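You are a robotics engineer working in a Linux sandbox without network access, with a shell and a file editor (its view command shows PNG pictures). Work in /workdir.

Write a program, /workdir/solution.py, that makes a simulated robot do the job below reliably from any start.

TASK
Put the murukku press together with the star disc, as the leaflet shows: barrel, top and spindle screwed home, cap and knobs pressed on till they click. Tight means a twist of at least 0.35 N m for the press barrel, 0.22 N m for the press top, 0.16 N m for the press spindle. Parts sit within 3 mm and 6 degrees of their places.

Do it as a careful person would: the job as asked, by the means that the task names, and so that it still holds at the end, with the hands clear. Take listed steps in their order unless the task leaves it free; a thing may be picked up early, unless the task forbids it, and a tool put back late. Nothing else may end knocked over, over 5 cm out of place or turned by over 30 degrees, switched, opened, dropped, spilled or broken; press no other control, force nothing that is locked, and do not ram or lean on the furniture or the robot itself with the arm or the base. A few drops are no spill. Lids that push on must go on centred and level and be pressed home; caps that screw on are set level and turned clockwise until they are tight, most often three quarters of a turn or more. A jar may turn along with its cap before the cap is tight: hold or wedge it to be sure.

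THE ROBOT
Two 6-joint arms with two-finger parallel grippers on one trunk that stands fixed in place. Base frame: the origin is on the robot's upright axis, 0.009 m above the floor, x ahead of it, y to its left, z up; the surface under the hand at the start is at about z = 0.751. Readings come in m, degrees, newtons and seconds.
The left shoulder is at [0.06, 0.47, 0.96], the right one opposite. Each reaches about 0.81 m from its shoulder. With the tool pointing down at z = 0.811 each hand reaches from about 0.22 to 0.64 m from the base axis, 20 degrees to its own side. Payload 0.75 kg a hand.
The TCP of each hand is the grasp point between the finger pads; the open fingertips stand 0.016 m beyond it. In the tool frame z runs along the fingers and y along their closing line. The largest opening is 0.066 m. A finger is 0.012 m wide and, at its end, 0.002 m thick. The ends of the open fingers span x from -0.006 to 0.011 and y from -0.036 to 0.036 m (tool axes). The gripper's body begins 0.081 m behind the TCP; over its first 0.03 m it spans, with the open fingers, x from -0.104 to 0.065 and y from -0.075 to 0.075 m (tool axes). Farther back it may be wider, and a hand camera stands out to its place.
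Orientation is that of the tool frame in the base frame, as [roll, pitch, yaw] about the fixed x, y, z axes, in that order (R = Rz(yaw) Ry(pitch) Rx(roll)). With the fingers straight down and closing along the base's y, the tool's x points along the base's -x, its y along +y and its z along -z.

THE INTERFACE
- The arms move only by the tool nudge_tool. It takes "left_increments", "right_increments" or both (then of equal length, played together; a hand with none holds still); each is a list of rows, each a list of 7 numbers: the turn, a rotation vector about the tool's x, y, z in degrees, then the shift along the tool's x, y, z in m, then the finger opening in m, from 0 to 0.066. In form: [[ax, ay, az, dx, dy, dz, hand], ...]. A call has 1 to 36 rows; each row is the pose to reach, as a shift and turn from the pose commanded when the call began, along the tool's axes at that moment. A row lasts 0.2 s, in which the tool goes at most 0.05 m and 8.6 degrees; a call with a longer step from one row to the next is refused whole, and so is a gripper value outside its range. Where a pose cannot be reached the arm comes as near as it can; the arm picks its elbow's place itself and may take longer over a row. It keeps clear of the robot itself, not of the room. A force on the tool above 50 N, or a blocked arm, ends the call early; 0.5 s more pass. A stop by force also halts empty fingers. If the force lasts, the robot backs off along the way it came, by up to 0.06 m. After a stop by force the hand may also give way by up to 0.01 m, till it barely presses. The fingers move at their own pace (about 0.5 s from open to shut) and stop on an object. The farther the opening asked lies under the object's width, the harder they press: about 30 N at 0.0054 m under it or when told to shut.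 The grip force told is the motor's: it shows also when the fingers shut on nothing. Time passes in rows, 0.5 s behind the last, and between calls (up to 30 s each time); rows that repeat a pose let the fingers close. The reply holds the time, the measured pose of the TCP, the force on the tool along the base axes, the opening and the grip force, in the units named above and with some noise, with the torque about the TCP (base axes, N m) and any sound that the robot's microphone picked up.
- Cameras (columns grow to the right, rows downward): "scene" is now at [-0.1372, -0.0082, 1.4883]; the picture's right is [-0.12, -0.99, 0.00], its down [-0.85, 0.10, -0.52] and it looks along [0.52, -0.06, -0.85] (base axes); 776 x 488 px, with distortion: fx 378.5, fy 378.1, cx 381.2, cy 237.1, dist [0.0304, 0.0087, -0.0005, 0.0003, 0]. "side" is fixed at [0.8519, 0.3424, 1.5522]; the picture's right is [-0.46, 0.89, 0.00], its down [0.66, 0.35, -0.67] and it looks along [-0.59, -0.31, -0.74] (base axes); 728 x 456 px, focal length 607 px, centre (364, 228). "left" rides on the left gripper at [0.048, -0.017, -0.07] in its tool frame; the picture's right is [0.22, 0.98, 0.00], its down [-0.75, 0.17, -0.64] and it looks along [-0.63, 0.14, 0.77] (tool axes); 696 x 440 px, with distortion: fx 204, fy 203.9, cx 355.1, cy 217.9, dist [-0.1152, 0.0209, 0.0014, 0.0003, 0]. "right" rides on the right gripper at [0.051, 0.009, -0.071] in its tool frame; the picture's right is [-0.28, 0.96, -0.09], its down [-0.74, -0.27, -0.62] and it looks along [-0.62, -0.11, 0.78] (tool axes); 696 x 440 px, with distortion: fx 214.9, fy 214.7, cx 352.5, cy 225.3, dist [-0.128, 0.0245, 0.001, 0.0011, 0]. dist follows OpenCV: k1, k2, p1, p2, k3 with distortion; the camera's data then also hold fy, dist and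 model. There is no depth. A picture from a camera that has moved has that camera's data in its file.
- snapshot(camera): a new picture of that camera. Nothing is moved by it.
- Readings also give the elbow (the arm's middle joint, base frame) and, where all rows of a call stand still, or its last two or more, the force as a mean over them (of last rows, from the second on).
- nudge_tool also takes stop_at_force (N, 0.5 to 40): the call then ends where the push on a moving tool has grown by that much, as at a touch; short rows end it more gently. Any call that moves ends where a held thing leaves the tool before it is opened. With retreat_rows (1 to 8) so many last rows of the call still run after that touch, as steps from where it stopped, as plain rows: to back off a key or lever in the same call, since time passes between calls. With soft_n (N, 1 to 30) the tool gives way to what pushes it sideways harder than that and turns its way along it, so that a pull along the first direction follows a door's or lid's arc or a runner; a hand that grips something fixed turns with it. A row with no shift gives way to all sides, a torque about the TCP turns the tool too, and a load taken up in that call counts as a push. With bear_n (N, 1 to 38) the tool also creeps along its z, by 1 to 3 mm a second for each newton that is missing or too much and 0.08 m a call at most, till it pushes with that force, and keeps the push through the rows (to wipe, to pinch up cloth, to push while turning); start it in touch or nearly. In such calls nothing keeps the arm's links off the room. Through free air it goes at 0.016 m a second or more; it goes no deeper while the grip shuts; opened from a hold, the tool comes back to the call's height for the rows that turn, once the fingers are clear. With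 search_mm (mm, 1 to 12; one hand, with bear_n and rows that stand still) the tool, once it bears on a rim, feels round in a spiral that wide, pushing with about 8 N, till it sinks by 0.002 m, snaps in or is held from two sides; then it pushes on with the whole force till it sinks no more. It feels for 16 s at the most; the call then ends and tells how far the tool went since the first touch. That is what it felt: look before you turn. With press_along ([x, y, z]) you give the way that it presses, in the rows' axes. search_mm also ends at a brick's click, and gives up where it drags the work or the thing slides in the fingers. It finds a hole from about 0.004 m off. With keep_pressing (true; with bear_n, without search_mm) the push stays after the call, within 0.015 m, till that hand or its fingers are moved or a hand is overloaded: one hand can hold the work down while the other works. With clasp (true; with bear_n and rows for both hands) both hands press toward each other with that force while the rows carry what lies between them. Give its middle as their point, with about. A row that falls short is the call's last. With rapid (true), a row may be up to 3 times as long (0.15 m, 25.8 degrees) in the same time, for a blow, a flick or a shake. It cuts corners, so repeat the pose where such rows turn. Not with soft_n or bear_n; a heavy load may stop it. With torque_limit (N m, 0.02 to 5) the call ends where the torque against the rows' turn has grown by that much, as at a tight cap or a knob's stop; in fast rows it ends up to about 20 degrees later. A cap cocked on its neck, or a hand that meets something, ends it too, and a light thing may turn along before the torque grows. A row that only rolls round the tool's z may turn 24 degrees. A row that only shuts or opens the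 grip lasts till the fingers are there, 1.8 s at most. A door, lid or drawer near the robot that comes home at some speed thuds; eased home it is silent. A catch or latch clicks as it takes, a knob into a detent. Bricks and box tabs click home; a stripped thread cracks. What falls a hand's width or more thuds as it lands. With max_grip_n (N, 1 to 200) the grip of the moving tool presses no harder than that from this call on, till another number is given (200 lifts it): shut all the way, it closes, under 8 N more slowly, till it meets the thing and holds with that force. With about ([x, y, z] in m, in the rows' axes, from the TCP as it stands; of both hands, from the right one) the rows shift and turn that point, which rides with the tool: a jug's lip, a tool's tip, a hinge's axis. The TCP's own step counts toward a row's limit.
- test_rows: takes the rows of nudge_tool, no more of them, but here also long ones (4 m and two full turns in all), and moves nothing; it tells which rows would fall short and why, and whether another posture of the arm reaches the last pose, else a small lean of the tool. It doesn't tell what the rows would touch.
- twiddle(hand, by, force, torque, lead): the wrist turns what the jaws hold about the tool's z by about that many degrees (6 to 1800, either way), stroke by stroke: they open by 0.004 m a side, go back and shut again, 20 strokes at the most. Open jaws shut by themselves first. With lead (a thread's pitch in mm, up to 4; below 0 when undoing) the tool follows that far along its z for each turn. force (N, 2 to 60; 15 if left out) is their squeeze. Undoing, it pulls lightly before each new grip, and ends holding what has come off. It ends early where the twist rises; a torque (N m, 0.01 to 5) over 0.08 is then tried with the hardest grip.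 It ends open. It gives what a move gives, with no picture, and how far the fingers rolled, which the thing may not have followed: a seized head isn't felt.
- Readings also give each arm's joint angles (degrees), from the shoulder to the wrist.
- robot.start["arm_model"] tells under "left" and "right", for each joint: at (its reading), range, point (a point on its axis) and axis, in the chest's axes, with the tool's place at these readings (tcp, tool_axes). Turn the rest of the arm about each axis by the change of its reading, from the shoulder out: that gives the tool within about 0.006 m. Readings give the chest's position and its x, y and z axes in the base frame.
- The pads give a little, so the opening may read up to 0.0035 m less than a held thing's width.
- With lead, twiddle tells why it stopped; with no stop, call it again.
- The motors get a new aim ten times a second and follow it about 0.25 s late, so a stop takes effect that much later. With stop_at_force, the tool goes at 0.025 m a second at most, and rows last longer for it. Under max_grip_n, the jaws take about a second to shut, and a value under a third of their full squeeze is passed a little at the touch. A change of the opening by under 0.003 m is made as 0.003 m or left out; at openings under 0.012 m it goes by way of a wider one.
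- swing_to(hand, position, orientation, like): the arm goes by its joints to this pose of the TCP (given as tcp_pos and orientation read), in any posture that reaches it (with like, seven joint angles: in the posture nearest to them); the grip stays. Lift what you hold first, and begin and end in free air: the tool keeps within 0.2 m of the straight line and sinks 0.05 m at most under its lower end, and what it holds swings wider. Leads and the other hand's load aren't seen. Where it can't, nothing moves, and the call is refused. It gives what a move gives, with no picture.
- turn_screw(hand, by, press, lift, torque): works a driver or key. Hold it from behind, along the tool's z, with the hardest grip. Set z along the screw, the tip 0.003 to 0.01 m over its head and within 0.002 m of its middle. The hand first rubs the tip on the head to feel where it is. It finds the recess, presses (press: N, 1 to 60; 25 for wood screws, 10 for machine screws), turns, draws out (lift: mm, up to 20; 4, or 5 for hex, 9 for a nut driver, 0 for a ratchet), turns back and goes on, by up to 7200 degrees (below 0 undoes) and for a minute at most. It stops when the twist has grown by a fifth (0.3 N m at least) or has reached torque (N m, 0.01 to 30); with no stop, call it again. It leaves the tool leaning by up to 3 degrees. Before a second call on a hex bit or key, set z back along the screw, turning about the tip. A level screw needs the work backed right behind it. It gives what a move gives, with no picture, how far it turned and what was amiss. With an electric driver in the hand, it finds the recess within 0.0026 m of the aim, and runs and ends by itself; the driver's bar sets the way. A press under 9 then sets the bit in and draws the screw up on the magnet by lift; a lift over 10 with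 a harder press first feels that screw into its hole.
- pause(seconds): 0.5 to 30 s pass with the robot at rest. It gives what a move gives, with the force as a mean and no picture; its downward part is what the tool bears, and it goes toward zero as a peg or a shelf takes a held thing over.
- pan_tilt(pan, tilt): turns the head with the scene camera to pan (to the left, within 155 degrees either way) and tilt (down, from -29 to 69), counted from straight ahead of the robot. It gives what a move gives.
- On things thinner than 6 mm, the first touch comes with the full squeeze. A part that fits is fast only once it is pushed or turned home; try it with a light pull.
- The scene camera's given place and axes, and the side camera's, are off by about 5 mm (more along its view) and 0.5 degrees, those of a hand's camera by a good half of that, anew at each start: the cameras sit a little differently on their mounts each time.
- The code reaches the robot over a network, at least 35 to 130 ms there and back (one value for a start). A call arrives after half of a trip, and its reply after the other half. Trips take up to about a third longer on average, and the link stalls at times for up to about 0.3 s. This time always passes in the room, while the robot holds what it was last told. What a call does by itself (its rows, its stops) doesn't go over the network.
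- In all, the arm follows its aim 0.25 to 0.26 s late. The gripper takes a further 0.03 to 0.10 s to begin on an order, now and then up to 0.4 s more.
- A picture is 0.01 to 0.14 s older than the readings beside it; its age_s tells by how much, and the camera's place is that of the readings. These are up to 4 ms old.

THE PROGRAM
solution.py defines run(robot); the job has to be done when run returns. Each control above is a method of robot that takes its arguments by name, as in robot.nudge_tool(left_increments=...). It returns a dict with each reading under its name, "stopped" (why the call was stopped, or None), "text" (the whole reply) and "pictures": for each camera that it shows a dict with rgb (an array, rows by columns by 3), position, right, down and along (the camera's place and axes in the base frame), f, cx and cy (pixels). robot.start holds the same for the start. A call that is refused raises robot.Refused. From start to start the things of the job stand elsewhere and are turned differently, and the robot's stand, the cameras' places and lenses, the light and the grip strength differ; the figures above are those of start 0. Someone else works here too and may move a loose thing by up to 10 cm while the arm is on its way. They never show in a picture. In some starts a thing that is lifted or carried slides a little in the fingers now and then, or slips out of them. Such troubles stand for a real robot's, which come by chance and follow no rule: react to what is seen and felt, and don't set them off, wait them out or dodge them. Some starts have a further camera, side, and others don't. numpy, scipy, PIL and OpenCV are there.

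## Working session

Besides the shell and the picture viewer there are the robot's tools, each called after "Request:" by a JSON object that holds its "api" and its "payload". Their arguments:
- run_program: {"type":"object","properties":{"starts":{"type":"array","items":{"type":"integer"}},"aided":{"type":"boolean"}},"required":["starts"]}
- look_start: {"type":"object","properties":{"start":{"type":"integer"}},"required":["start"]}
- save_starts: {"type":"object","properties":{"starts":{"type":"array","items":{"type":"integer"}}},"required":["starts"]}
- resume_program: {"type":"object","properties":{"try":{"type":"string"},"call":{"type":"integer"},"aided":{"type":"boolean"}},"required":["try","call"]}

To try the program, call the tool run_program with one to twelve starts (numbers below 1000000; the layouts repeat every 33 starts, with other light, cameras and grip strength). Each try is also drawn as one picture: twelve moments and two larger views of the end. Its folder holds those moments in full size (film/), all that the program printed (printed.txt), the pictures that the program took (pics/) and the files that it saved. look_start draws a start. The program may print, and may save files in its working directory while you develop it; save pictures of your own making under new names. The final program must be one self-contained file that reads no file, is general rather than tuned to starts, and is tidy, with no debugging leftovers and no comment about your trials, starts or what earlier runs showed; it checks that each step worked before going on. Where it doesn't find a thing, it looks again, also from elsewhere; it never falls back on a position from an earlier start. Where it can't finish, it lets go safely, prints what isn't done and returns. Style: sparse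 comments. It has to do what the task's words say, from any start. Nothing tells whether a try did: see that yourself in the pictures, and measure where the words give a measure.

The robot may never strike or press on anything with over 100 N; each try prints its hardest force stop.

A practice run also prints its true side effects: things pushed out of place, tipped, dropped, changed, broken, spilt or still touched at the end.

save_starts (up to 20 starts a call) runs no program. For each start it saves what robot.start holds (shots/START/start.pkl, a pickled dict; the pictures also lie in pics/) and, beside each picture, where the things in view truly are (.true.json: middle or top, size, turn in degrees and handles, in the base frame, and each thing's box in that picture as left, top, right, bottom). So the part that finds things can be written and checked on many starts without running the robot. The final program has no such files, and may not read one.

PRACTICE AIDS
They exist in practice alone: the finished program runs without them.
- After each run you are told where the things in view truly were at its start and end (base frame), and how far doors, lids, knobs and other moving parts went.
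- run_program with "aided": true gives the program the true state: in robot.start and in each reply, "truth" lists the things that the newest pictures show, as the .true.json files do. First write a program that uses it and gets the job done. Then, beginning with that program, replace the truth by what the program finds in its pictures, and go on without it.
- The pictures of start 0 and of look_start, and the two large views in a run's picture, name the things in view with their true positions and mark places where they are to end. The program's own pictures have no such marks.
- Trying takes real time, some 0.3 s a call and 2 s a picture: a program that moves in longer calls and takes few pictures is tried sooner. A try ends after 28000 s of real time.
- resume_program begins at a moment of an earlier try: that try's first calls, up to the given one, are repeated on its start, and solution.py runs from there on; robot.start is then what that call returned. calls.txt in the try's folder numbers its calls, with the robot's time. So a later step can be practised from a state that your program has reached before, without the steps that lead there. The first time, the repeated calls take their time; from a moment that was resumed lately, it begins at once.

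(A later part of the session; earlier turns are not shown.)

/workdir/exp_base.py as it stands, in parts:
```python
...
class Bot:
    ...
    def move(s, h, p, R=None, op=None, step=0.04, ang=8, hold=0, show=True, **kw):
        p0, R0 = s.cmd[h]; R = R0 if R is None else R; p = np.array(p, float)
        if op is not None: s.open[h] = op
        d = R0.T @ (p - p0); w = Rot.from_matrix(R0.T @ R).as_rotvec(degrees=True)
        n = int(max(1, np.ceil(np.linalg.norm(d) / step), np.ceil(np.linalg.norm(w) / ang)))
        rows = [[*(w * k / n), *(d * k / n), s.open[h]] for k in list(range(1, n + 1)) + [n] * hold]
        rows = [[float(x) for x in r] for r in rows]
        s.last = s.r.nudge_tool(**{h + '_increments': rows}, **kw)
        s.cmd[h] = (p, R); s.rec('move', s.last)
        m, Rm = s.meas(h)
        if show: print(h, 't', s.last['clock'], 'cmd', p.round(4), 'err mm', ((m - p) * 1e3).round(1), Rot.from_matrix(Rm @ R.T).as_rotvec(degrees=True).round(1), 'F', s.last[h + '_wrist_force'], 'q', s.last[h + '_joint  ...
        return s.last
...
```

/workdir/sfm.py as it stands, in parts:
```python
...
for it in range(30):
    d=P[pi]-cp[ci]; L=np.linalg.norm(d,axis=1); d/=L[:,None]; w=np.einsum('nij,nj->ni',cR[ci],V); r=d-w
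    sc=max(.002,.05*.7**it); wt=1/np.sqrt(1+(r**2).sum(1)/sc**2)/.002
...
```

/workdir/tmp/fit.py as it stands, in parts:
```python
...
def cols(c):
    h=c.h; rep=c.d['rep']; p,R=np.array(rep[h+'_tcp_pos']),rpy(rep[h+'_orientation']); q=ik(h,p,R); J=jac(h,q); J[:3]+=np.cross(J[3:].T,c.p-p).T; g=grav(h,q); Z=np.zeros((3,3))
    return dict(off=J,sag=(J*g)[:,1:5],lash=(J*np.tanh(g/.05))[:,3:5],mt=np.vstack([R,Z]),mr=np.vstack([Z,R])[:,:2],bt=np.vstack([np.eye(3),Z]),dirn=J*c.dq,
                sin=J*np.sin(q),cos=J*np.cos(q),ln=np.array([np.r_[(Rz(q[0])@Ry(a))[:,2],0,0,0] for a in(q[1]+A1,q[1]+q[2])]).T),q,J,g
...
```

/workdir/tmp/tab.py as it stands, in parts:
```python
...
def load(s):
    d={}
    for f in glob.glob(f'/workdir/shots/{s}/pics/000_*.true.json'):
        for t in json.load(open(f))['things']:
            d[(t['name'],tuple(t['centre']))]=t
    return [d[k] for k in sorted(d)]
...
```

```bash
cd /workdir; mkdir -p src; cat > src/10_geom.py <<'E'
"""Puts the murukku press together with two soft arms, by eye and by touch."""
import cv2
import numpy as np
from scipy import ndimage, sparse
from scipy.sparse.csgraph import connected_components
from scipy.spatial.transform import Rotation

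MM, DEG = 1e-3, np.pi / 180
X, Y, Z = np.eye(3)
DOWN = np.diag([-1.0, 1.0, -1.0])
WIDE = 0.066
ROUGH_TABLE = 0.758


class Trouble(Exception):
    """A step did not work; it may be tried again."""


# ---------------------------------------------------------------- geometry

def norm(v):
    return np.linalg.norm(v, axis=-1)


def unit(v):
    return v / np.maximum(norm(v), 1e-12)[..., None]


def wrap(angle, period=2 * np.pi):
    return (angle + period / 2) % period - period / 2


def turn(vector):
    return Rotation.from_rotvec(vector).as_matrix()


def turn_of(matrix):
    return Rotation.from_matrix(matrix).as_rotvec()


def about(axis, angle):
    """Rotation matrices about coordinate axis 0, 1 or 2."""
    angle = np.asarray(angle, float)
    i, j = (axis + 1) % 3, (axis + 2) % 3
    m = np.zeros(angle.shape + (3, 3))
    m[..., axis, axis] = 1
    m[..., i, i] = m[..., j, j] = np.cos(angle)
    m[..., j, i] = np.sin(angle)
    m[..., i, j] = -m[..., j, i]
    return m


def skew(v):
    return np.cross(np.eye(3), v[..., None, :])


def pose(p=(0, 0, 0), r=np.eye(3)):
    p = np.asarray(p, float)
    t = np.zeros(np.broadcast_shapes(p.shape[:-1], r.shape[:-2]) + (4, 4))
    t[..., :3, :3], t[..., :3, 3], t[..., 3, 3] = r, p, 1
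    return t


def pos(t):
    return t[..., :3, 3]


def rot(t):
    return t[..., :3, :3]


def axis_of(t):
    return t[..., :3, 2]


def inverse(t):
    return np.linalg.inv(t)


def apply(t, points):
    """Points (n, 3) under one pose or a stack of poses."""
    return points @ np.swapaxes(rot(t), -1, -2) + (pos(t)[..., None, :] if np.ndim(points) > 1 else pos(t))


def shifted(t, by):
    return pose(pos(t) + by, rot(t))


def nudged(t, step):
    return pose(pos(t) + step[:3], turn(step[3:]) @ rot(t))


def step_between(a, b):
    return np.r_[pos(b) - pos(a), turn_of(rot(b) @ rot(a).T)]


def grid(*axes):
    return np.stack(np.meshgrid(*axes, indexing='ij'), -1).reshape(-1, len(axes))


class Chain:
    """An arm's kinematics, as it is read and as it truly is."""
    # joint zeros, base shift, camera shift, camera tilt
    SPREAD = np.r_[np.array([0.6, 0.4, 0.6, 3, 3, 3]) * DEG, [6 * MM] * 3, [5 * MM] * 3, [0.3 * DEG] * 2]

    def __init__(self, start, name):
        model = start['arm_model'][name]
        points = np.array(model['point'])
        upper = points[3] - points[1]
        self.name = name
        self.side = 1 if name == 'left' else -1
        self.signs = np.array([-self.side, 1, 1, -self.side, 1, -self.side])
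        self.shoulder = points[1] + start['chest position']
        self.upper, self.fore = norm(upper), norm(points[5] - points[3])
        self.hand = norm(model['tcp'] - points[5])
        ahead = about(2, -self.side * model['at'][0] * DEG) @ X
        self.crook = np.arctan2(upper @ ahead, upper[2]) - model['at'][1] * DEG
        self.limits = np.delete(model['range'], 2, 0) * DEG
        self.errors = np.zeros(len(self.SPREAD))
        self.tcp = np.zeros(3)

    def links(self, q):
        """Elbow, wrist and tool pose of the faultless arm."""
        base = about(2, q[..., 0])
        fore = base @ about(1, q[..., 1] + q[..., 2])
        r = fore @ about(2, q[..., 3]) @ about(1, q[..., 4]) @ about(2, q[..., 5])
        elbow = self.shoulder + self.upper * (base @ about(1, q[..., 1] + self.crook))[..., 2]
        wrist = elbow + self.fore * fore[..., 2]
        return elbow, wrist, pose(wrist + self.hand * r[..., 2], r)

    def nominal(self, q):
        return self.links(q)[2]

    def flange(self, q, errors):
        return shifted(self.nominal(q + errors[:6]), errors[6:9])

    def tool(self, q):
        return self.flange(q, self.errors) @ pose(self.tcp)

    def camera(self, q, read, errors):
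        mount = inverse(self.nominal(q)) @ read
        return self.flange(q, errors) @ nudged(mount, np.r_[errors[9:], 0])

    def jacobian(self, q):
        t = self.tool(q + np.vstack([np.zeros(6), 1e-5 * np.eye(6)]))
        return np.array([step_between(t[0], b) for b in t[1:]]).T / 1e-5

    def solve(self, t):
        """Joint readings that put the true tool at these poses; the elbow is straight where they are out of reach."""
        w = pos(t) - rot(t) @ (self.tcp + self.hand * Z) - self.errors[6:9] - self.shoulder
        a, b = self.upper, self.fore
        bend = np.arccos(np.clip((norm(w) ** 2 - a * a - b * b) / (2 * a * b), -1, 1))
        heading = np.arctan2(w[..., 1], w[..., 0])
        lift = np.arctan2(norm(w[..., :2]), w[..., 2]) - np.arctan2(b * np.sin(bend), a + b * np.cos(bend))
        m = np.swapaxes(about(2, heading) @ about(1, lift + bend), -1, -2) @ rot(t)
        q = [heading, lift - self.crook, bend + self.crook, np.arctan2(m[..., 1, 2], m[..., 0, 2]),
             np.arccos(np.clip(m[..., 2, 2], -1, 1)), np.arctan2(m[..., 2, 1], -m[..., 2, 0])]
        return np.stack(q, -1) - self.errors[:6]

    def slack(self, q):
        """How far the joints are from their stops, a straight elbow and a straight wrist."""
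        low, high = self.limits.T.copy()
        low[2], low[4] = self.crook + 14 * DEG, 10 * DEG
        return np.minimum(q - low, high - q).min(-1) - 3 * DEG

    def joints(self, reply):
        """The joint readings, made finer with the tool's reading."""
        q = np.delete(reply[self.name + '_joint angles'], 2) * self.signs * DEG
        read = pose(reply[self.name + '_tcp_pos'],
                    Rotation.from_euler('xyz', reply[self.name + '_orientation'], degrees=True).as_matrix())
        t = self.nominal(q + np.vstack([np.zeros(6), 1e-5 * np.eye(6)]))
        weight = np.r_[[15.0] * 3, [1.0] * 3]
        j = np.array([step_between(t[0], b) * weight for b in t[1:]]).T / 1e-5
        return q + np.linalg.solve(j.T @ j + np.eye(6), j.T @ (step_between(t[0], read) * weight))
E
cat > src/20_view.py <<'E'
# ---------------------------------------------------------------- pictures

def sample(image, pixels, mode=cv2.INTER_LINEAR):
    """The image at pixels (..., 2); zero outside it."""
    flat = np.asarray(pixels, np.float32).reshape(-1, 2)
    padded = np.zeros((len(flat) // 1024 + 1, 1024, 2), np.float32)
    padded.reshape(-1, 2)[:len(flat)] = flat
    out = cv2.remap(image, padded, None, mode)
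    return out.reshape((-1,) + image.shape[2:])[:len(flat)].reshape(pixels.shape[:-1] + image.shape[2:])


class View:
    """A picture with its camera."""

    def __init__(self, picture, chain=None, q=None, opening=None):
        self.rgb = np.ascontiguousarray(picture['rgb'], np.uint8)
        self.focal = np.array([picture['f'], picture.get('fy', picture['f'])], float)
        self.centre = np.array([picture['cx'], picture['cy']], float) - 0.5
        self.dist = np.array(picture.get('dist', np.zeros(5)), float)
        axes = np.array([picture['right'], picture['down'], picture['along']], float).T
        self.read = self.pose = pose(picture['position'], Rotation.from_matrix(axes).as_matrix())
        self.chain, self.q, self.opening = chain, q, opening
        self.free = np.ones(self.rgb.shape[:2], np.uint8)
        if chain:
            self.pose = chain.camera(q, self.read, chain.errors)

    def project(self, points):
        c = (points - pos(self.pose)) @ rot(self.pose)
        depth = np.maximum(c[..., 2], 1e-3)
        x, y = c[..., 0] / depth, c[..., 1] / depth
        k1, k2, p1, p2, k3 = self.dist
        r = x * x + y * y
        gain = 1 + r * (k1 + r * (k2 + r * k3))
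        u = np.stack([x * gain + 2 * p1 * x * y + p2 * (r + 2 * x * x),
                      y * gain + 2 * p2 * x * y + p1 * (r + 2 * y * y)], -1) * self.focal + self.centre
        return np.where(((depth < 0.004) | (r > 9))[..., None], -1e4, u)

    def rays(self, pixels):
        flat = ((np.asarray(pixels, float) - self.centre) / self.focal).reshape(-1, 1, 2)
        xy = cv2.undistortPointsIter(flat, np.eye(3), self.dist, None, None, (3, 30, 1e-6))[:, 0]
        return (unit(np.c_[xy, np.ones(len(xy))]) @ rot(self.pose).T).reshape(np.shape(pixels)[:-1] + (3,))

    def shows(self, points):
        return sample(self.free, self.project(points), cv2.INTER_NEAREST) > 0
E
cat > src/30_calib.py <<'E'
# ---------------------------------------------------------------- self-calibration

CARD_WIDTH, CARD_HEIGHT, CARD_LEAN = 0.42, 0.297, 30 * DEG


def card_pose(x, y, yaw, z):
    """The leaflet's frame: origin amid its lower edge, x to the right, y up the page."""
    return pose(np.stack(np.broadcast_arrays(x, y, z), -1), about(2, yaw - 90 * DEG) @ about(0, 90 * DEG - CARD_LEAN))


def card_rim(inset):
    u = np.linspace(-1, 1, 14) * (CARD_WIDTH / 2 - 0.01)
    v = np.linspace(0.01, CARD_HEIGHT - 0.01, 12)
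    return np.vstack([grid(u, [inset, CARD_HEIGHT - inset], [0]),
                      grid([inset - CARD_WIDTH / 2, CARD_WIDTH / 2 - inset], v, [0])])


def find_card(view):
    """The leaflet's pose, and by how much its margin is whiter than what lies round it."""
    white = view.rgb.min(2).astype(np.float32)
    face = grid(np.linspace(-0.19, 0.19, 7), np.linspace(0.02, 0.27, 5), [0])
    tries = grid(np.arange(0.36, 0.8, 0.012), np.arange(-0.4, 0.5, 0.012), np.arange(-24, 25, 3) * DEG)
    for step in (0.012, 0.005, 0.002):
        t = card_pose(*tries.T, ROUGH_TABLE)
        inner, outer, paper = (sample(white, view.project(apply(t, p)))
                               for p in (card_rim(max(step, 0.004)), card_rim(-max(step, 0.004)), face))
        contrast = np.clip(inner - outer, -30, 50).mean(1)
        best = np.argmax(contrast + 0.2 * paper.mean(1))
        tries = tries[best] + grid(*[np.arange(-4, 5)] * 3) * [0.4 * step, 0.4 * step, 2 * step]
    return t[best], contrast[best]


def plane_features(view, plane, size, pitch):
    """SIFT features of a view that is laid flat onto a plane: their places in it and their descriptors."""
    w, h = (int(s / pitch) for s in size)
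    cells = grid(np.arange(h), np.arange(w), [0])[:, [1, 0, 2]] * pitch
    pixels = view.project(apply(plane, cells)).reshape(h, w, 2)
    flat = sample(cv2.cvtColor(view.rgb, cv2.COLOR_RGB2GRAY), pixels, cv2.INTER_CUBIC)
    mask = cv2.erode(sample(view.free, pixels, cv2.INTER_NEAREST), np.ones((9, 9)))
    keys, codes = cv2.SIFT_create(900, contrastThreshold=0.02).detectAndCompute(flat, mask)
    small = [i for i, k in enumerate(keys) if k.size < 14]
    if len(small) < 8:
        return np.zeros((0, 2)), None
    return (np.array([keys[i].pt for i in small]) - 0.25) * pitch, codes[small]


def match_features(first, second, tolerance):
    (p, d), (q, e) = first, second
    if d is None or e is None:
        return np.zeros((0, 2), int)
    cost = (d * d).sum(1)[:, None] + (e * e).sum(1) - 2 * d @ e.T
    cost[(abs(p[:, :1] - q[:, 0]) > 0.07) | (abs(p[:, 1:] - q[:, 1]) > 0.07)] = 4e5
    best, mate = np.partition(cost, 1, axis=1), cost.argmin(1)
    mutual = cost.argmin(0)[mate] == np.arange(len(p))
    good = np.flatnonzero(mutual & (best[:, 0] < np.minimum(0.55 * best[:, 1], 6e4)))
    if len(good) >= 8:
        _, inliers = cv2.findHomography(p[good] / MM, q[mate[good]] / MM, cv2.RANSAC, tolerance / MM)
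        good = good[inliers.ravel() > 0]
    return np.c_[good, mate[good]] if len(good) >= 8 else np.zeros((0, 2), int)


def plane_tracks(views, plane, size, pitch, tolerance):
    """Points near a plane that three or more views show: (view, point, ray in the camera) and the points."""
    features = [plane_features(v, plane, size, pitch) for v in views]
    first = np.cumsum([0] + [len(f[0]) for f in features])
    pairs = np.vstack([match_features(features[i], features[j], tolerance) + first[[i, j]]
                       for i in range(len(views)) for j in range(i)])
    graph = sparse.coo_matrix((np.ones(len(pairs)), pairs.T), shape=(first[-1],) * 2)
    label = connected_components(graph, directed=False)[1]
    keep = np.bincount(label)[label] >= 3
    seen_by = np.repeat(np.arange(len(views)), np.diff(first))[keep]
    spots = apply(plane, np.pad(np.vstack([f[0] for f in features])[keep], ((0, 0), (0, 1))))
    _, one, point = np.unique(label[keep], return_index=True, return_inverse=True)
    cameras = np.array([v.pose for v in views])[seen_by]
    return seen_by, point, unit(np.einsum('nji,nj->ni', rot(cameras), spots - pos(cameras))), spots[one]


def blocks(values, first_column, width):
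    """A sparse matrix with one block (rows, columns) a sighting, starting at the given columns."""
    n, rows, columns = values.shape
    index = np.broadcast_to(first_column[:, None, None] + np.arange(columns), values.shape)
    return sparse.csr_matrix((values.ravel(), index.ravel(), np.arange(n * rows + 1) * columns), (n * rows, width))


def adjust(views, chains, seen_by, point, rays, points):
    """Bundle adjustment of both arms' errors and the head camera's. Returns the points and how often each fits."""
    n = len(Chain.SPREAD)
    spread = np.r_[Chain.SPREAD, Chain.SPREAD, [6 * MM] * 3, [0.5 * DEG] * 3,
                   np.tile([0.12 * MM] * 3 + [0.03 * DEG] * 3, len(views))]
    x, first_guess = np.zeros(len(spread)), points

    def place(view, errors):
        t = view.chain.camera(view.q, view.read, errors[:n]) if view.chain else nudged(view.read, errors[:6])
        return nudged(t, errors[-6:])

    owned = [np.r_[chains.index(v.chain) * n + np.arange(n) if v.chain else 2 * n + np.arange(6),
                   2 * n + 6 * (i + 1) + np.arange(6)] for i, v in enumerate(views)]
    for scale in np.maximum(0.05 * 0.6 ** np.arange(16), 0.0012):
        cameras = np.array([place(v, x[own]) for v, own in zip(views, owned)])
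        moves = np.zeros((len(views), 6, len(x)))
        for v, own, t, move in zip(views, owned, cameras, moves):
            move[:, own] = np.array([step_between(t, place(v, x[own] + d)) for d in 1e-5 * np.eye(len(own))]).T / 1e-5
        moves = moves.reshape(-1, len(x))
        sight = points[point] - pos(cameras)[seen_by]
        seen, expected = np.einsum('nij,nj->ni', rot(cameras)[seen_by], rays), unit(sight)
        miss = expected - seen
        weight = 1 / np.sqrt(1 + (norm(miss) / scale) ** 2)[:, None, None] / 0.0015
        across = (np.eye(3) - expected[:, :, None] * expected[:, None]) / norm(sight)[:, None, None]
        jc = blocks(np.concatenate([-across, skew(seen)], 2) * weight, 6 * seen_by, 6 * len(views))
        jp = blocks(across * weight, 3 * point, points.size)
        residual = (miss * weight[:, 0]).ravel()
        hp = (jp.T @ jp + 10 * sparse.identity(points.size)).tobsr((3, 3))
        hp.data = np.linalg.inv(hp.data)
        mixed = jc.T @ jp
        gp = -jp.T @ residual - 10 * (points - first_guess).ravel()
        reduced = moves.T @ (jc.T @ jc - mixed @ hp @ mixed.T).toarray() @ moves + np.diag(spread ** -2)
        dx = np.linalg.solve(reduced, moves.T @ (-jc.T @ residual - mixed @ (hp @ gp)) - x / spread ** 2)
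        x = x + dx
        points = points + (hp @ (gp - mixed.T @ (moves @ dx))).reshape(-1, 3)
    for i, chain in enumerate(chains):
        chain.errors = x[i * n:(i + 1) * n]
    for v, own in zip(views, owned):
        v.pose = place(v, x[own])
    return points, norm(miss) < 0.003


def calibrate(views, chains, card):
    """Finds the arms' errors from the print on the leaflet and the marks on the table."""
    on_card = plane_tracks(views, card @ pose([-0.24, -0.02, 0]), (0.48, 0.34), 1.0 * MM, 1.5 * MM)
    on_table = plane_tracks(views, pose([pos(card)[0] - 0.28, -0.62, ROUGH_TABLE + 0.005]), (0.54, 1.2), 1.3 * MM, 3 * MM)
    count = len(on_card[3])
    on_table[1][:] += count
    seen_by, point, rays, points = (np.concatenate(both) for both in zip(on_card, on_table))
    points, fits = adjust(views, chains, seen_by, point, rays, points)
    sure = np.bincount(point[fits], minlength=len(points)) >= 4
    return points[:count][sure[:count]], points[count:][sure[count:]], np.bincount(seen_by[fits], minlength=len(views))
E
cat > lib.py <<'E'
import glob as _g, pickle, time, sys, os
for _f in sorted(_g.glob('/workdir/src/[0-9]*.py')): exec(compile(open(_f).read(), _f, 'exec'))
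np.set_printoptions(precision=2,suppress=True,linewidth=200)
from tmp.tab import load as truth_of
E
cat > tmp/t1.py <<'E'
import sys; sys.path.insert(0,'/workdir')
from lib import *
for st in range(3):
  dir=f'runs/005_start{st}'; D=pickle.load(open(dir+'/pics.pkl','rb')); start=pickle.load(open(f'shots/{st}/start.pkl','rb'))
  lf=[t for t in truth_of(st) if 'leaf' in t['name']][0]
  for sub,off in((slice(2,66,2),0),(slice(2,66,2),.5),(slice(3,66,2),0),(slice(3,66,3),0)):
    ch={h:Chain(start,h) for h in('left','right')}; V=[]
    for d in D[:1]+D[sub]:
        d['rgb']=cv2.imread(f'{dir}/{d["file"]}')[...,::-1]; c=ch.get(d['cam']); V.append(View(d,c,c and c.joints(d['rep']))); V[-1].centre+=off
    for c in ch.values():
        g=np.array([v.rgb.max(2) for v in V if v.chain is c]); m=(np.percentile(g,70,axis=0)>95).astype(np.uint8); m=cv2.erode(m,np.ones((9,9))); n,l=cv2.connectedComponents(m)
        for v in V:
            if v.chain is c: v.free=(l==np.argmax(np.bincount(l.ravel())[1:])+1).astype(np.uint8)
    t0=time.time(); card,sc=find_card(V[0]); t1=time.time()
    A,B,cnt=calibrate(V,list(ch.values()),card); n=np.linalg.svd(A-A.mean(0),full_matrices=False)[2][2]
    hh,e=np.histogram(B[:,2],np.arange(.73,.79,.001))
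    print(st,'t',round(t1-t0,1),round(time.time()-t1,1),(pos(card)[:2]-lf['centre'][:2])*1e3,round(sc),len(A),len(B),cnt.sum(),'lean %.2f'%np.degrees(np.arcsin(abs(n[2]))),'table',e[np.argsort(-hh)[:3]]*1e3+.5,lf['foot_top_z'][0])
    for c in ch.values(): print('    ',c.errors/np.r_[[DEG]*6,[MM]*6,DEG,DEG])
E
python3 tmp/t1.py
```

```text
0 t 0.6 8.2 [-88.4  -9.2] 44 952 280 10945 lean 29.79 table [781.5 767.5 758.5] 0.751
     [-0.93  0.12 -0.82  3.14 -0.99 -1.9  -2.11 -2.66 -5.7  -4.75  1.55  1.77 -0.12  0.13]
     [ 0.03 -0.15  0.27 -0.46  0.9   3.37  8.68  1.37 -0.22  3.11 -1.13 -2.52 -0.03 -0.2 ]
0 t 0.5 8.2 [-85.6  -7.2] 45 940 278 11013 lean 29.79 table [789.5 771.5 759.5] 0.751
     [-0.88  0.11 -0.86  3.14 -0.94 -1.93 -1.26 -2.88 -5.93 -5.    2.35  1.08 -0.12  0.08]
     [ 0.02 -0.1   0.2  -0.46  0.94  3.32  9.77  1.57 -0.12  2.57 -0.66 -3.12 -0.05 -0.27]
0 t 0.6 9.1 [-88.4  -9.2] 44 1020 216 11480 lean 29.81 table [752.5 769.5 788.5] 0.751
     [-0.94  0.18 -0.87  3.16 -0.96 -1.9  -2.52 -3.16 -5.52 -4.75  1.64  1.65 -0.13  0.12]
     [ 0.   -0.12  0.26 -0.42  0.91  3.34  8.03  0.76 -0.24  3.09 -1.37 -2.68 -0.08 -0.23]
0 t 0.6 5.7 [-88.4  -9.2] 44 750 116 6933 lean 29.85 table [783.5 789.5 768.5] 0.751
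     [-0.91  0.14 -0.77  3.12 -0.98 -1.88 -3.42 -3.   -3.94 -4.71  1.86  1.79 -0.09  0.14]
     [ 0.02 -0.1   0.2  -0.41  0.96  3.35  7.25  1.34  0.08  3.29 -1.26 -2.95 -0.11 -0.25]
1 t 0.7 7.9 [-88.4   6. ] 33 566 114 6031 lean 29.91 table [775.5 761.5 764.5] 0.757
     [ 0.43  0.   -0.37 -2.74  1.39 -0.83  4.67  2.    0.58  4.07  0.72 -3.84 -0.17  0.07]
     [ 0.41  0.2  -0.57 -2.69  4.61  2.32  6.08  0.97 -2.25 -2.73  0.05  0.24 -0.11 -0.23]
1 t 0.7 8.1 [-90.   8.] 33 566 114 6082 lean 29.83 table [762.5 778.5 773.5] 0.757
     [ 0.45 -0.01 -0.41 -2.74  1.44 -0.84  4.93  1.87  0.33  3.92  1.54 -4.35 -0.19  0.04]
     [ 0.41  0.25 -0.64 -2.69  4.66  2.29  6.77  0.84 -2.11 -3.34  0.69 -0.25 -0.12 -0.27]
1 t 0.6 7.9 [-88.4   6. ] 33 671 106 7258 lean 29.91 table [762.5 770.5 777.5] 0.757
     [ 0.35  0.04 -0.33 -2.75  1.34 -0.84  4.71  1.89 -0.05  3.98  0.64 -3.85 -0.21  0.08]
     [ 0.49  0.23 -0.38 -2.63  4.48  2.47  5.34  0.   -0.57 -3.31  0.31  1.87 -0.17 -0.23]
1 t 0.6 4.9 [-88.4   6. ] 33 521 40 4385 lean 29.85 table [765.5 764.5 787.5] 0.757
     [ 0.34 -0.07 -0.3  -2.77  1.4  -0.84  3.76  0.77  0.91  4.11  0.85 -3.77 -0.15  0.09]
     [ 0.42  0.01 -0.26 -2.6   4.51  2.37  4.88  0.3  -1.54 -3.19  0.25  0.23 -0.06 -0.21]
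2 t 0.6 8.4 [-90.2 -13.4] 34 822 176 9142 lean 29.78 table [777.5 780.5 766.5] 0.766
     [-0.18  0.   -0.27  0.52 -1.33  0.44  2.96 -0.62 -3.35  1.4   0.01 -7.3   0.16  0.03]
     [ 0.8  -0.13 -0.19 -3.1  -0.87  1.46  2.13  2.6  -3.48  4.94  2.62 -2.86  0.26  0.  ]
2 t 0.6 8.1 [-88.2 -11.4] 33 807 176 9111 lean 29.81 table [778.5 777.5 768.5] 0.766
     [-0.14 -0.   -0.33  0.51 -1.26  0.43  3.63 -0.64 -3.81  0.95  0.82 -7.96  0.15 -0.01]
     [ 0.73 -0.07 -0.28 -3.12 -0.82  1.4   2.55  3.35 -3.31  4.42  3.12 -3.41  0.26 -0.06]
2 t 0.6 9.3 [-90.2 -13.4] 34 926 151 10458 lean 29.78 table [767.5 772.5 779.5] 0.766
     [-0.2  -0.02 -0.27  0.52 -1.33  0.42  2.45 -0.24 -3.44  1.36 -0.08 -7.21  0.14  0.03]
     [ 0.76 -0.17 -0.19 -3.08 -0.86  1.45  1.    3.5  -4.12  4.84  2.4  -3.03  0.27  0.01]
2 t 0.6 5.3 [-90.2 -13.4] 34 710 74 6430 lean 29.80 table [778.5 770.5 730.5] 0.766
     [-0.22 -0.03 -0.23  0.53 -1.33  0.41  1.75 -0.38 -2.08  1.32 -0.13 -7.05  0.14  0.03]
     [ 0.79 -0.23 -0.14 -3.07 -0.87  1.48  0.41  3.38 -3.11  4.7   2.4  -2.86  0.29  0.02]
```

```bash
cd /workdir; cat > src/40_arm.py <<'E'
# ---------------------------------------------------------------- moving

class Arm(Chain):
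    """Drives one arm in joint space, allowing for the joints' friction and softness."""
    FRICTION = np.array([0.13, 0.85, 0.44, 0.12, 0.2, 0.13]) * DEG
    STIFFNESS = np.array([43, 140, 227, 10.4, 37, 10.4])

    def __init__(self, bot, name):
        super().__init__(bot.robot.start, name)
        self.bot = bot
        self.q = self.joints(bot.reply)
        self.aim = self.q.copy()
        self.asked = WIDE

    @property
    def at(self):
        return self.tool(self.q)

    @property
    def opening(self):
        return self.bot.reply[self.name + '_opening']

    def send(self, aims, **options):
        """Plays joint aims as rows, with more rows between those that lie too far apart."""
        rows, last = [], self.aim
        for aim in aims:
            step = step_between(self.nominal(last), self.nominal(aim))
            count = int(max(norm(step[:3]) / 0.046, norm(step[3:]) / (8 * DEG))) + 1
            rows += list(np.linspace(last, aim, count + 1)[1:])
            last = aim
        for first in range(0, len(rows), 36):
            part = np.array(rows[first:first + 36])
            steps = inverse(self.nominal(self.aim)) @ self.nominal(part)
            table = np.c_[turn_of(rot(steps)) / DEG, pos(steps), np.full(len(part), self.asked)]
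            self.aim = part[-1]
            reply = self.bot.call('nudge_tool', **{self.name + '_increments': table.tolist()}, **options)
            if reply['stopped']:
                self.aim = self.q.copy()
                return reply['stopped']
        return None

    def bending(self, q, wrench):
        """How far the aims have to lie beyond the joints for the tool to exert this force and torque."""
        return self.jacobian(q).T @ wrench / self.STIFFNESS

    def follow(self, path, **options):
        """Goes along a joint path through free air."""
        lag, last, aims = np.clip(self.aim - self.q, -self.FRICTION, self.FRICTION), self.q, []
        for q in path:
            lag = np.clip(lag + 40 * (q - last), -self.FRICTION, self.FRICTION)
            aims.append(q + lag)
            last = q
        before = self.q
        stopped = self.send(aims, **options)
        if not stopped:
            sliding = (abs(self.q - before) > 0.15 * DEG) & (abs(lag) >= self.FRICTION)
            self.aim = self.q + np.where(sliding, lag, np.clip(self.aim - self.q, -self.FRICTION, self.FRICTION))
        return stopped

    def swing(self, goal):
        t = self.nominal(np.linspace(self.q, goal, 60))
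        steps = np.array([step_between(a, b) for a, b in zip(t, t[1:])])
        count = int(59 * np.maximum(norm(steps[:, :3]) / 0.04, norm(steps[:, 3:]) / (7.5 * DEG)).max()) + 1
        return self.follow(np.linspace(self.q, goal, count + 1)[1:])

    def line_to(self, target, pace=0.01):
        start = self.at
        step = step_between(start, target)
        count = int(max(norm(step[:3]) / pace, norm(step[3:]) / (6 * DEG))) + 1
        return self.solve(np.array([nudged(start, step * k / count) for k in range(1, count + 1)]))

    def grip(self, opening, force=200):
        self.asked = float(np.clip(opening, 0, WIDE))
        self.send([self.aim] * 2, max_grip_n=force)
        return self.opening

    def look(self):
        picture = self.bot.call('snapshot', camera=self.name)['pictures'][self.name]
        return View(picture, self, self.q, self.opening)


class Bot:
    def __init__(self, robot):
        self.robot, self.reply = robot, robot.start
        self.arms = [Arm(self, 'left'), Arm(self, 'right')]

    def call(self, control, **arguments):
        reply = getattr(self.robot, control)(**arguments)
        if 'left_joint angles' in reply:
            self.reply = reply
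            for arm in self.arms:
                arm.q = arm.joints(reply)
        return reply

    def look(self):
        return View(self.call('snapshot', camera='scene')['pictures']['scene'])
E
mkdir -p dev; cat > dev/rec.py <<'E'

import pickle as _pk, os as _os, traceback as _tb, time as _time
np.set_printoptions(precision=2, suppress=True, linewidth=220)
class Rec:
    def __init__(s, robot):
        s._r = robot; s.Refused = robot.Refused; s.start = dict(robot.start); s.n = 0; s.f = open('log.pkl', 'wb'); s.truth = {}
        s._log('start', {}, s.start)
    def _log(s, name, kw, rep):
        r = dict(rep); r['pictures'] = {c: {k: v for k, v in p.items() if k != 'rgb'} for c, p in (rep.get('pictures') or {}).items()}
        if rep.get('truth'): s.truth = rep['truth']
        _pk.dump((s.n, name, kw, r), s.f); s.f.flush()
    def __getattr__(s, name):
        def f(**kw):
            s.n += 1; rep = getattr(s._r, name)(**kw); s._log(name, kw, rep); return rep
        return f
_out = open('out.txt', 'w')
def say(*a): print(*a, file=_out, flush=True)
E
cat >> lib.py <<'E'
def readlog(dir):
    L=[]; f=open(dir+'/log.pkl','rb')
    while True:
        try: L.append(pickle.load(f))
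        except EOFError: break
    files={c:sorted(_g.glob(f'{dir}/pics/*_{c}.png'),key=lambda x:int(os.path.basename(x).split('_')[0])) for c in('left','right','scene','side')}
    for l in L:
        for c,p in l[3]['pictures'].items(): p['file']=files[c].pop(0) if files[c] else None
    return L
def logviews(L,ch):
    V=[]
    for n,name,kw,r in L:
        if 'left_joint angles' in r: last=r
        for c,p in r['pictures'].items():
            if name=='start': continue
            k=ch.get(c); v=View(dict(p,rgb=cv2.imread(p['file'])[...,::-1]),k,k and k.joints(last),k and last[c+'_opening']); v.n=n; v.truth=r.get('truth'); v.file=p['file']; V.append(v)
    return V
def mont(ims,c,f='/workdir/tmp/a.png'):
    H=max(i.shape[0] for i in ims);W=max(i.shape[1] for i in ims);n=-(-len(ims)//c); o=np.zeros((n*H,c*W,3),np.uint8)
    for k,i in enumerate(ims): o[k//c*H:k//c*H+i.shape[0],k%c*W:k%c*W+i.shape[1]]=i
    cv2.imwrite(f,o[...,::-1])
E
cat > tmp/t2.py <<'E'
import sys; sys.path.insert(0,'/workdir')
from lib import *
import lib
cal={}
for st in range(3):
  dir=f'runs/005_start{st}'; D=pickle.load(open(dir+'/pics.pkl','rb')); start=pickle.load(open(f'shots/{st}/start.pkl','rb'))
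  for off in(-1,0,1,.5):
    ch={h:Chain(start,h) for h in('left','right')}; V=[]
    for d in D[:1]+D[2:66]:
        d['rgb']=cv2.imread(f'{dir}/{d["file"]}')[...,::-1]; c=ch.get(d['cam']); V.append(View(d,c,c and c.joints(d['rep'])))
    for c in ch.values():
        g=np.array([v.rgb.max(2) for v in V if v.chain is c]); m=(np.percentile(g,70,axis=0)>95).astype(np.uint8); m=cv2.erode(m,np.ones((9,9))); n,l=cv2.connectedComponents(m)
        for v in V:
            if v.chain is c: v.free=(l==np.argmax(np.bincount(l.ravel())[1:])+1).astype(np.uint8)
    if off==-1:
        card,sc=find_card(V[0]); tr=plane_tracks(V, card @ pose([-0.24, -0.02, 0]), (0.48, 0.34), 1.0 * MM, 1.5 * MM)
    rays=tr[2].copy()
    for i,v in enumerate(V):
        m=tr[0]==i
        if m.any(): u=v.project(apply(v.pose,rays[m])); v.centre+=off; rays[m]=v.rays(u)@rot(v.pose)
    P,ok=adjust(V,list(ch.values()),tr[0],tr[1],rays,tr[3]); T=np.array([v.pose for v in V])[tr[0]]
    e=norm(unit(P[tr[1]]-pos(T))-np.einsum('nij,nj->ni',rot(T),rays)); print(st,off,np.log1p((e/.0012)**2).mean().round(5))
  cal[st]={h:c.errors for h,c in ch.items()}
pickle.dump(cal,open('tmp/cal.pkl','wb'))
E
python3 tmp/t2.py
cat > dev/e1.py <<'E'
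def run(robot):
    robot = Rec(robot); bot = Bot(robot); T = {}
    for t in robot.truth: T[t['name'] + ('2' if t['name'] in T else '')] = t
    st = {.413: 0, .407: 1, .43: 2}[T['press stand']['centre'][0]]
    cal = _pk.load(open('/workdir/tmp/cal.pkl', 'rb'))[st]
    zt = T['press stand']['foot_top_z'][0]
    for a in bot.arms:
        a.errors = cal[a.name]; a.park = a.solve(pose([.3, .5 * a.side, 1.08], DOWN)); a.swing(a.park)
    for a in bot.arms:
        a.swing(a.solve(pose([.6, .5 * a.side, 1.25], about(1, -65 * DEG) @ DOWN)))
        for o in (.066, .05, .035, .02, .01, 0):
            a.grip(o); bot.call('pause', seconds=.5); a.look(); say(o, a.opening, bot.reply[a.name + '_gripper_force'])
        a.grip(.066); a.swing(a.park)
    for a, names in zip(bot.arms, (['press piston', 'press barrel', 'star disc', 'press top', 'press stand'], ['press stand', 'press spindle', 'cross handle', 'wooden knob', 'wooden knob2', 'spindle cap'])):
        for name in names:
            c = np.array(T[name]['centre']); c[2] = T[name]['foot_top_z'][1]; head = np.arctan2(*(c - a.shoulder)[1::-1])
            for tilt, az, back, up in ((-12, 0, 0, .032), (10, 70, 0, .032), (10, -70, 0, .032), (35, -30, .02, .03), (58, 15, .055, .02)):
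                r = about(2, head * .6 + az * DEG); p = c + up * Z - back * r[:, 0]; p[2] = max(p[2], zt + (.07 if tilt > 40 else .05))
                t = pose(p, r @ about(1, -tilt * DEG) @ DOWN); q = a.solve(t)
                hand = apply(t, np.vstack([grid([-.006, .011], [-.036, .036], [.016]), grid([-.02, .02], [-.06, -.035, .035, .06], [-.02, -.04]), grid(np.linspace(-.104, .065, 9), np.linspace(-.075, .075, 9), [-.08, -.11])]))
                hit = any(((norm(hand[:, :2] - o['centre'][:2]) < max(o['size']) / 2 + .012) & (hand[:, 2] < o['foot_top_z'][1] + .008)).any() for n, o in T.items() if 'size' in o and 'board' not in n and 'leaf' not in n)
                if a.slack(q) < -8 * DEG or hit: continue
                hi = a.solve(shifted(t, .07 * Z - .02 * r[:, 0]))
                a.swing(hi); a.swing(q); bot.call('pause', seconds=.5); a.look(); say(robot.n, name, tilt, step_between(t, a.at)[:3] / MM, bot.reply['stopped']); a.swing(hi)
        a.swing(a.park)
E
cat src/[0-9]*.py dev/rec.py dev/e1.py > solution.py
```

```text
0 -1 0.72843
0 0 0.71576
0 1 0.73347
0 0.5 0.72083
1 -1 1.17813
1 0 1.17109
1 1 1.19508
1 0.5 1.17924
2 -1 0.75093
2 0 0.7372
2 1 0.76071
2 0.5 0.74437
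```

Request:
{"api": "run_program", "payload": {"starts": [0,1,2], "aided": true}}

```text
start 0: the program ran to its end; ended at 351 s after 277 calls; force stops 0; side effects: none; picture: runs/006_start0/film.png
truly, at the start (base frame, m): press stand middle [0.413, -0.03, 0.79], turned -84.0 degrees; star disc middle [0.329, 0.19, 0.77], turned -84.0 degrees; press piston middle [0.388, 0.383, 0.788], turned 20.0 degrees; cross handle middle [0.467, -0.204, 0.772], turned 30.0 degrees; press barrel middle [0.428, 0.273, 0.797], turned -17.0 degrees; press top middle [0.448, 0.1, 0.776], turned -23.0 degrees; press spindle middle [0.308, -0.074, 0.761], turned 145.0 degrees; spindle cap middle [0.331, -0.365, 0.757], turned 45.0 degrees; wooden knob middle [0.489, -0.323, 0.771], turned -129.0 degrees; wooden knob middle [0.428, -0.299, 0.771], turned 114.0 degrees; spindle board middle [0.417, -0.233, 0.77], turned -94.0 degrees; ribbon disc middle [0.332, 0.107, 0.77], turned -92.0 degrees; disc board middle [0.387, 0.187, 0.76], turned -92.0 degrees; pinhole disc middle [0.336, 0.27, 0.77], turned -92.0 degrees; murukku leaflet middle [0.6, 0.104, 0.884], turned -90.0 degrees
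truly, at the end (base frame, m): press stand middle [0.413, -0.03, 0.79], turned -84.0 degrees; star disc middle [0.329, 0.19, 0.77], turned -84.0 degrees; press piston middle [0.388, 0.383, 0.788], turned 20.0 degrees; cross handle middle [0.467, -0.204, 0.772], turned 30.0 degrees; press barrel middle [0.428, 0.273, 0.797], turned -17.0 degrees; press top middle [0.448, 0.1, 0.776], turned -23.0 degrees; press spindle middle [0.308, -0.074, 0.761], turned 145.0 degrees; spindle cap middle [0.331, -0.365, 0.757], turned 45.0 degrees; wooden knob middle [0.489, -0.323, 0.771], turned -129.0 degrees; wooden knob middle [0.428, -0.299, 0.771], turned 114.0 degrees; press lever middle [0.455, 0.697, 0.819], turned to -0.0 degrees (shut 0.0, open 140.0); press plate middle [0.429, 0.674, 0.785], turned to -0.0 degrees (shut 0.0, open 112.0); puri press middle [0.427, 0.674, 0.785], turned -51.0 degrees; pinhole disc middle [0.336, 0.27, 0.77], turned -92.0 degrees; bottle cap middle [0.564, -0.515, 0.769], turned -14.0 degrees; spindle board middle [0.417, -0.233, 0.77], turned -94.0 degrees
truly, parts that move: press lever turns from 0 (shut) to 140 (open) degrees: -0 at the start, -0 to -0 on the way, -0 at the end; press plate turns from 0 (shut) to 112 (open) degrees: -0 at the start, -0 to -0 on the way, -0 at the end

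start 1: the program ran to its end; ended at 361 s after 251 calls; force stops 0; side effects: none; picture: runs/006_start1/film.png
truly, at the start (base frame, m): press stand middle [0.407, 0.057, 0.798], turned -95.0 degrees; star disc middle [0.377, 0.277, 0.775], turned 88.0 degrees; press piston middle [0.467, 0.285, 0.803], turned -93.0 degrees; cross handle middle [0.42, -0.091, 0.779], turned 39.0 degrees; press barrel middle [0.47, 0.382, 0.789], turned -16.0 degrees; press top middle [0.471, 0.199, 0.782], turned 104.0 degrees; press spindle middle [0.377, -0.28, 0.774], turned -163.0 degrees; spindle cap middle [0.461, -0.318, 0.764], turned 63.0 degrees; wooden knob middle [0.474, -0.25, 0.778], turned 82.0 degrees; wooden knob middle [0.347, -0.046, 0.778], turned 152.0 degrees; ribbon disc middle [0.368, 0.203, 0.774], turned -95.0 degrees; disc board middle [0.423, 0.273, 0.765], turned -95.0 degrees; pinhole disc middle [0.382, 0.351, 0.775], turned -95.0 degrees; spindle board middle [0.415, -0.163, 0.777], turned -99.0 degrees; murukku leaflet middle [0.624, 0.166, 0.89], turned -92.0 degrees
truly, at the end (base frame, m): press stand middle [0.407, 0.057, 0.798], turned -95.0 degrees; star disc middle [0.377, 0.277, 0.775], turned 88.0 degrees; press piston middle [0.467, 0.285, 0.803], turned -93.0 degrees; cross handle middle [0.42, -0.091, 0.779], turned 39.0 degrees; press barrel middle [0.47, 0.382, 0.789], turned -16.0 degrees; press top middle [0.471, 0.199, 0.782], turned 104.0 degrees; press spindle middle [0.377, -0.28, 0.774], turned -163.0 degrees; spindle cap middle [0.461, -0.318, 0.764], turned 63.0 degrees; wooden knob middle [0.474, -0.25, 0.778], turned 82.0 degrees; wooden knob middle [0.347, -0.046, 0.778], turned 152.0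 degrees; pinhole disc middle [0.382, 0.351, 0.775], turned -95.0 degrees; press lever middle [0.496, 0.713, 0.825], turned to -0.0 degrees (shut 0.0, open 140.0); bottle cap middle [0.562, -0.451, 0.776], turned -56.0 degrees; press plate middle [0.473, 0.739, 0.791], turned to -0.0 degrees (shut 0.0, open 112.0); disc board middle [0.423, 0.273, 0.765], turned -95.0 degrees; puri press middle [0.473, 0.74, 0.791], turned -140.0 degrees
truly, parts that move: press lever turns from 0 (shut) to 140 (open) degrees: -0 at the start, -0 to -0 on the way, -0 at the end; press plate turns from 0 (shut) to 112 (open) degrees: -0 at the start, -0 to -0 on the way, -0 at the end

start 2: the program ran to its end; ended at 356 s after 251 calls; force stops 0; side effects: none; picture: runs/006_start2/film.png
truly, at the start (base frame, m): press stand middle [0.43, 0.033, 0.804], turned -79.0 degrees; star disc middle [0.346, 0.22, 0.786], turned -72.0 degrees; press piston middle [0.436, 0.278, 0.811], turned 55.0 degrees; cross handle middle [0.559, -0.28, 0.786], turned -8.0 degrees; press barrel middle [0.373, 0.413, 0.793], turned 32.0 degrees; press top middle [0.445, 0.168, 0.791], turned -19.0 degrees; press spindle middle [0.437, -0.359, 0.776], turned 157.0 degrees; spindle cap middle [0.344, -0.042, 0.772], turned 151.0 degrees; wooden knob middle [0.33, 0.07, 0.778], turned 172.0 degrees; wooden knob middle [0.561, -0.172, 0.786], turned -122.0 degrees; pinhole disc middle [0.334, 0.288, 0.786], turned -80.0 degrees; disc board middle [0.393, 0.225, 0.776], turned -80.0 degrees; ribbon disc middle [0.359, 0.145, 0.786], turned -80.0 degrees; murukku leaflet middle [0.607, 0.163, 0.899], turned -81.0 degrees; spindle board middle [0.483, -0.198, 0.785], turned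 -92.0 degrees
truly, at the end (base frame, m): press stand middle [0.43, 0.033, 0.804], turned -79.0 degrees; star disc middle [0.346, 0.22, 0.786], turned -72.0 degrees; press piston middle [0.436, 0.278, 0.811], turned 55.0 degrees; cross handle middle [0.559, -0.28, 0.786], turned -8.0 degrees; press barrel middle [0.373, 0.413, 0.793], turned 32.0 degrees; press top middle [0.445, 0.168, 0.791], turned -19.0 degrees; press spindle middle [0.437, -0.359, 0.776], turned 157.0 degrees; spindle cap middle [0.344, -0.042, 0.772], turned 151.0 degrees; wooden knob middle [0.33, 0.07, 0.778], turned 172.0 degrees; wooden knob middle [0.561, -0.172, 0.786], turned -122.0 degrees; press lever middle [0.396, 0.69, 0.834], turned to -0.0 degrees (shut 0.0, open 140.0); press plate middle [0.361, 0.685, 0.8], turned to -0.0 degrees (shut 0.0, open 112.0); puri press middle [0.36, 0.686, 0.8], turned -83.0 degrees; pinhole disc middle [0.334, 0.288, 0.786], turned -80.0 degrees; disc board middle [0.393, 0.225, 0.776], turned -80.0 degrees
truly, parts that move: press lever turns from 0 (shut) to 140 (open) degrees: -0 at the start, -0 to -0 on the way, -0 at the end; press plate turns from 0 (shut) to 112 (open) degrees: -0 at the start, -0 to -0 on the way, -0 at the end
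```

```bash
cd /workdir; head -24 runs/006_start0/out.txt; cat > tmp/ld6.py <<'E'
import sys; sys.path.insert(0,'/workdir')
from lib import *
def load6(st):
    L=readlog(f'/workdir/runs/006_start{st}'); ch={h:Chain(L[0][3],h) for h in('left','right')}; cal=pickle.load(open('/workdir/tmp/cal.pkl','rb'))[st]
    for h in ch: ch[h].errors=cal[h]
    V=logviews(L,ch); lab={int(l.split()[0]):l.split()[2] for l in open(f'/workdir/runs/006_start{st}/out.txt') if '[' in l}
    for v in V: v.lab=lab.get(v.n,'finger')
    return V,ch
def crop(v,c,r,size=300,g=1):
    u=v.project(c); h=int(r/norm(c-pos(v.pose))*v.focal[0]*1.15); s=size/(2*h)
    M=np.array([[-s,0,size/2+s*u[0]],[0,-s,size/2+s*u[1]]]); im=cv2.warpAffine(v.rgb,M,(size,size),flags=cv2.INTER_CUBIC)
    return (255*(im/255.)**g).astype(np.uint8),M
E
python3 -c "
from tmp.ld6 import *
V,ch=load6(0); V2,_=load6(2)
mont([(255*(v.rgb[::-1,::-1][40:340,130:630]/255.)**.55).astype(np.uint8) for v in [V[0],V[3],V[5],V[6],V[9],V[11],V2[0],V2[3],V2[5],V2[6],V2[9],V2[11]]],3)
T={}
for t in truth_of(0): T[t['name'].split()[-1]+('2' if t['centre'][0]==.428 and 'knob' in t['name'] else '')]=t
mont([crop(v,np.array(T[v.lab]['centre']),max(T[v.lab]['size'])*.65,220,.8)[0] for v in V[12:]],7,'/workdir/tmp/b.png')
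"
```

```text
0.066 0.0661 0.0
0.05 0.05 0.1
0.035 0.0349 0.0
0.02 0.02 0.0
0.01 0.0101 0.1
0 0.0 23.7
0.066 0.0661 0.1
0.05 0.05 0.1
0.035 0.0349 0.0
0.02 0.02 0.0
0.01 0.0101 0.1
0 0.0 23.6
48 press piston -12 [ 0.78  1.81 -2.38] None
53 press piston 10 [ 0.4   1.86 -4.74] None
58 press piston 10 [-0.64  0.69  1.82] None
63 press piston 35 [-1.28  0.13 -3.02] None
68 press piston 58 [-0.18  1.01 -6.91] None
73 press barrel -12 [ 0.32 -0.5  -0.39] None
78 press barrel 10 [ 0.44 -4.47  1.82] None
83 press barrel 10 [ 0.45 -0.13 -0.58] None
88 press barrel 35 [-1.75  1.85 -1.55] None
93 press barrel 58 [ 0.68 -0.06  0.38] None
98 star disc -12 [-0.58 -2.26 -1.5 ] None
103 star disc 10 [-0.76 -1.21  0.44] None
```

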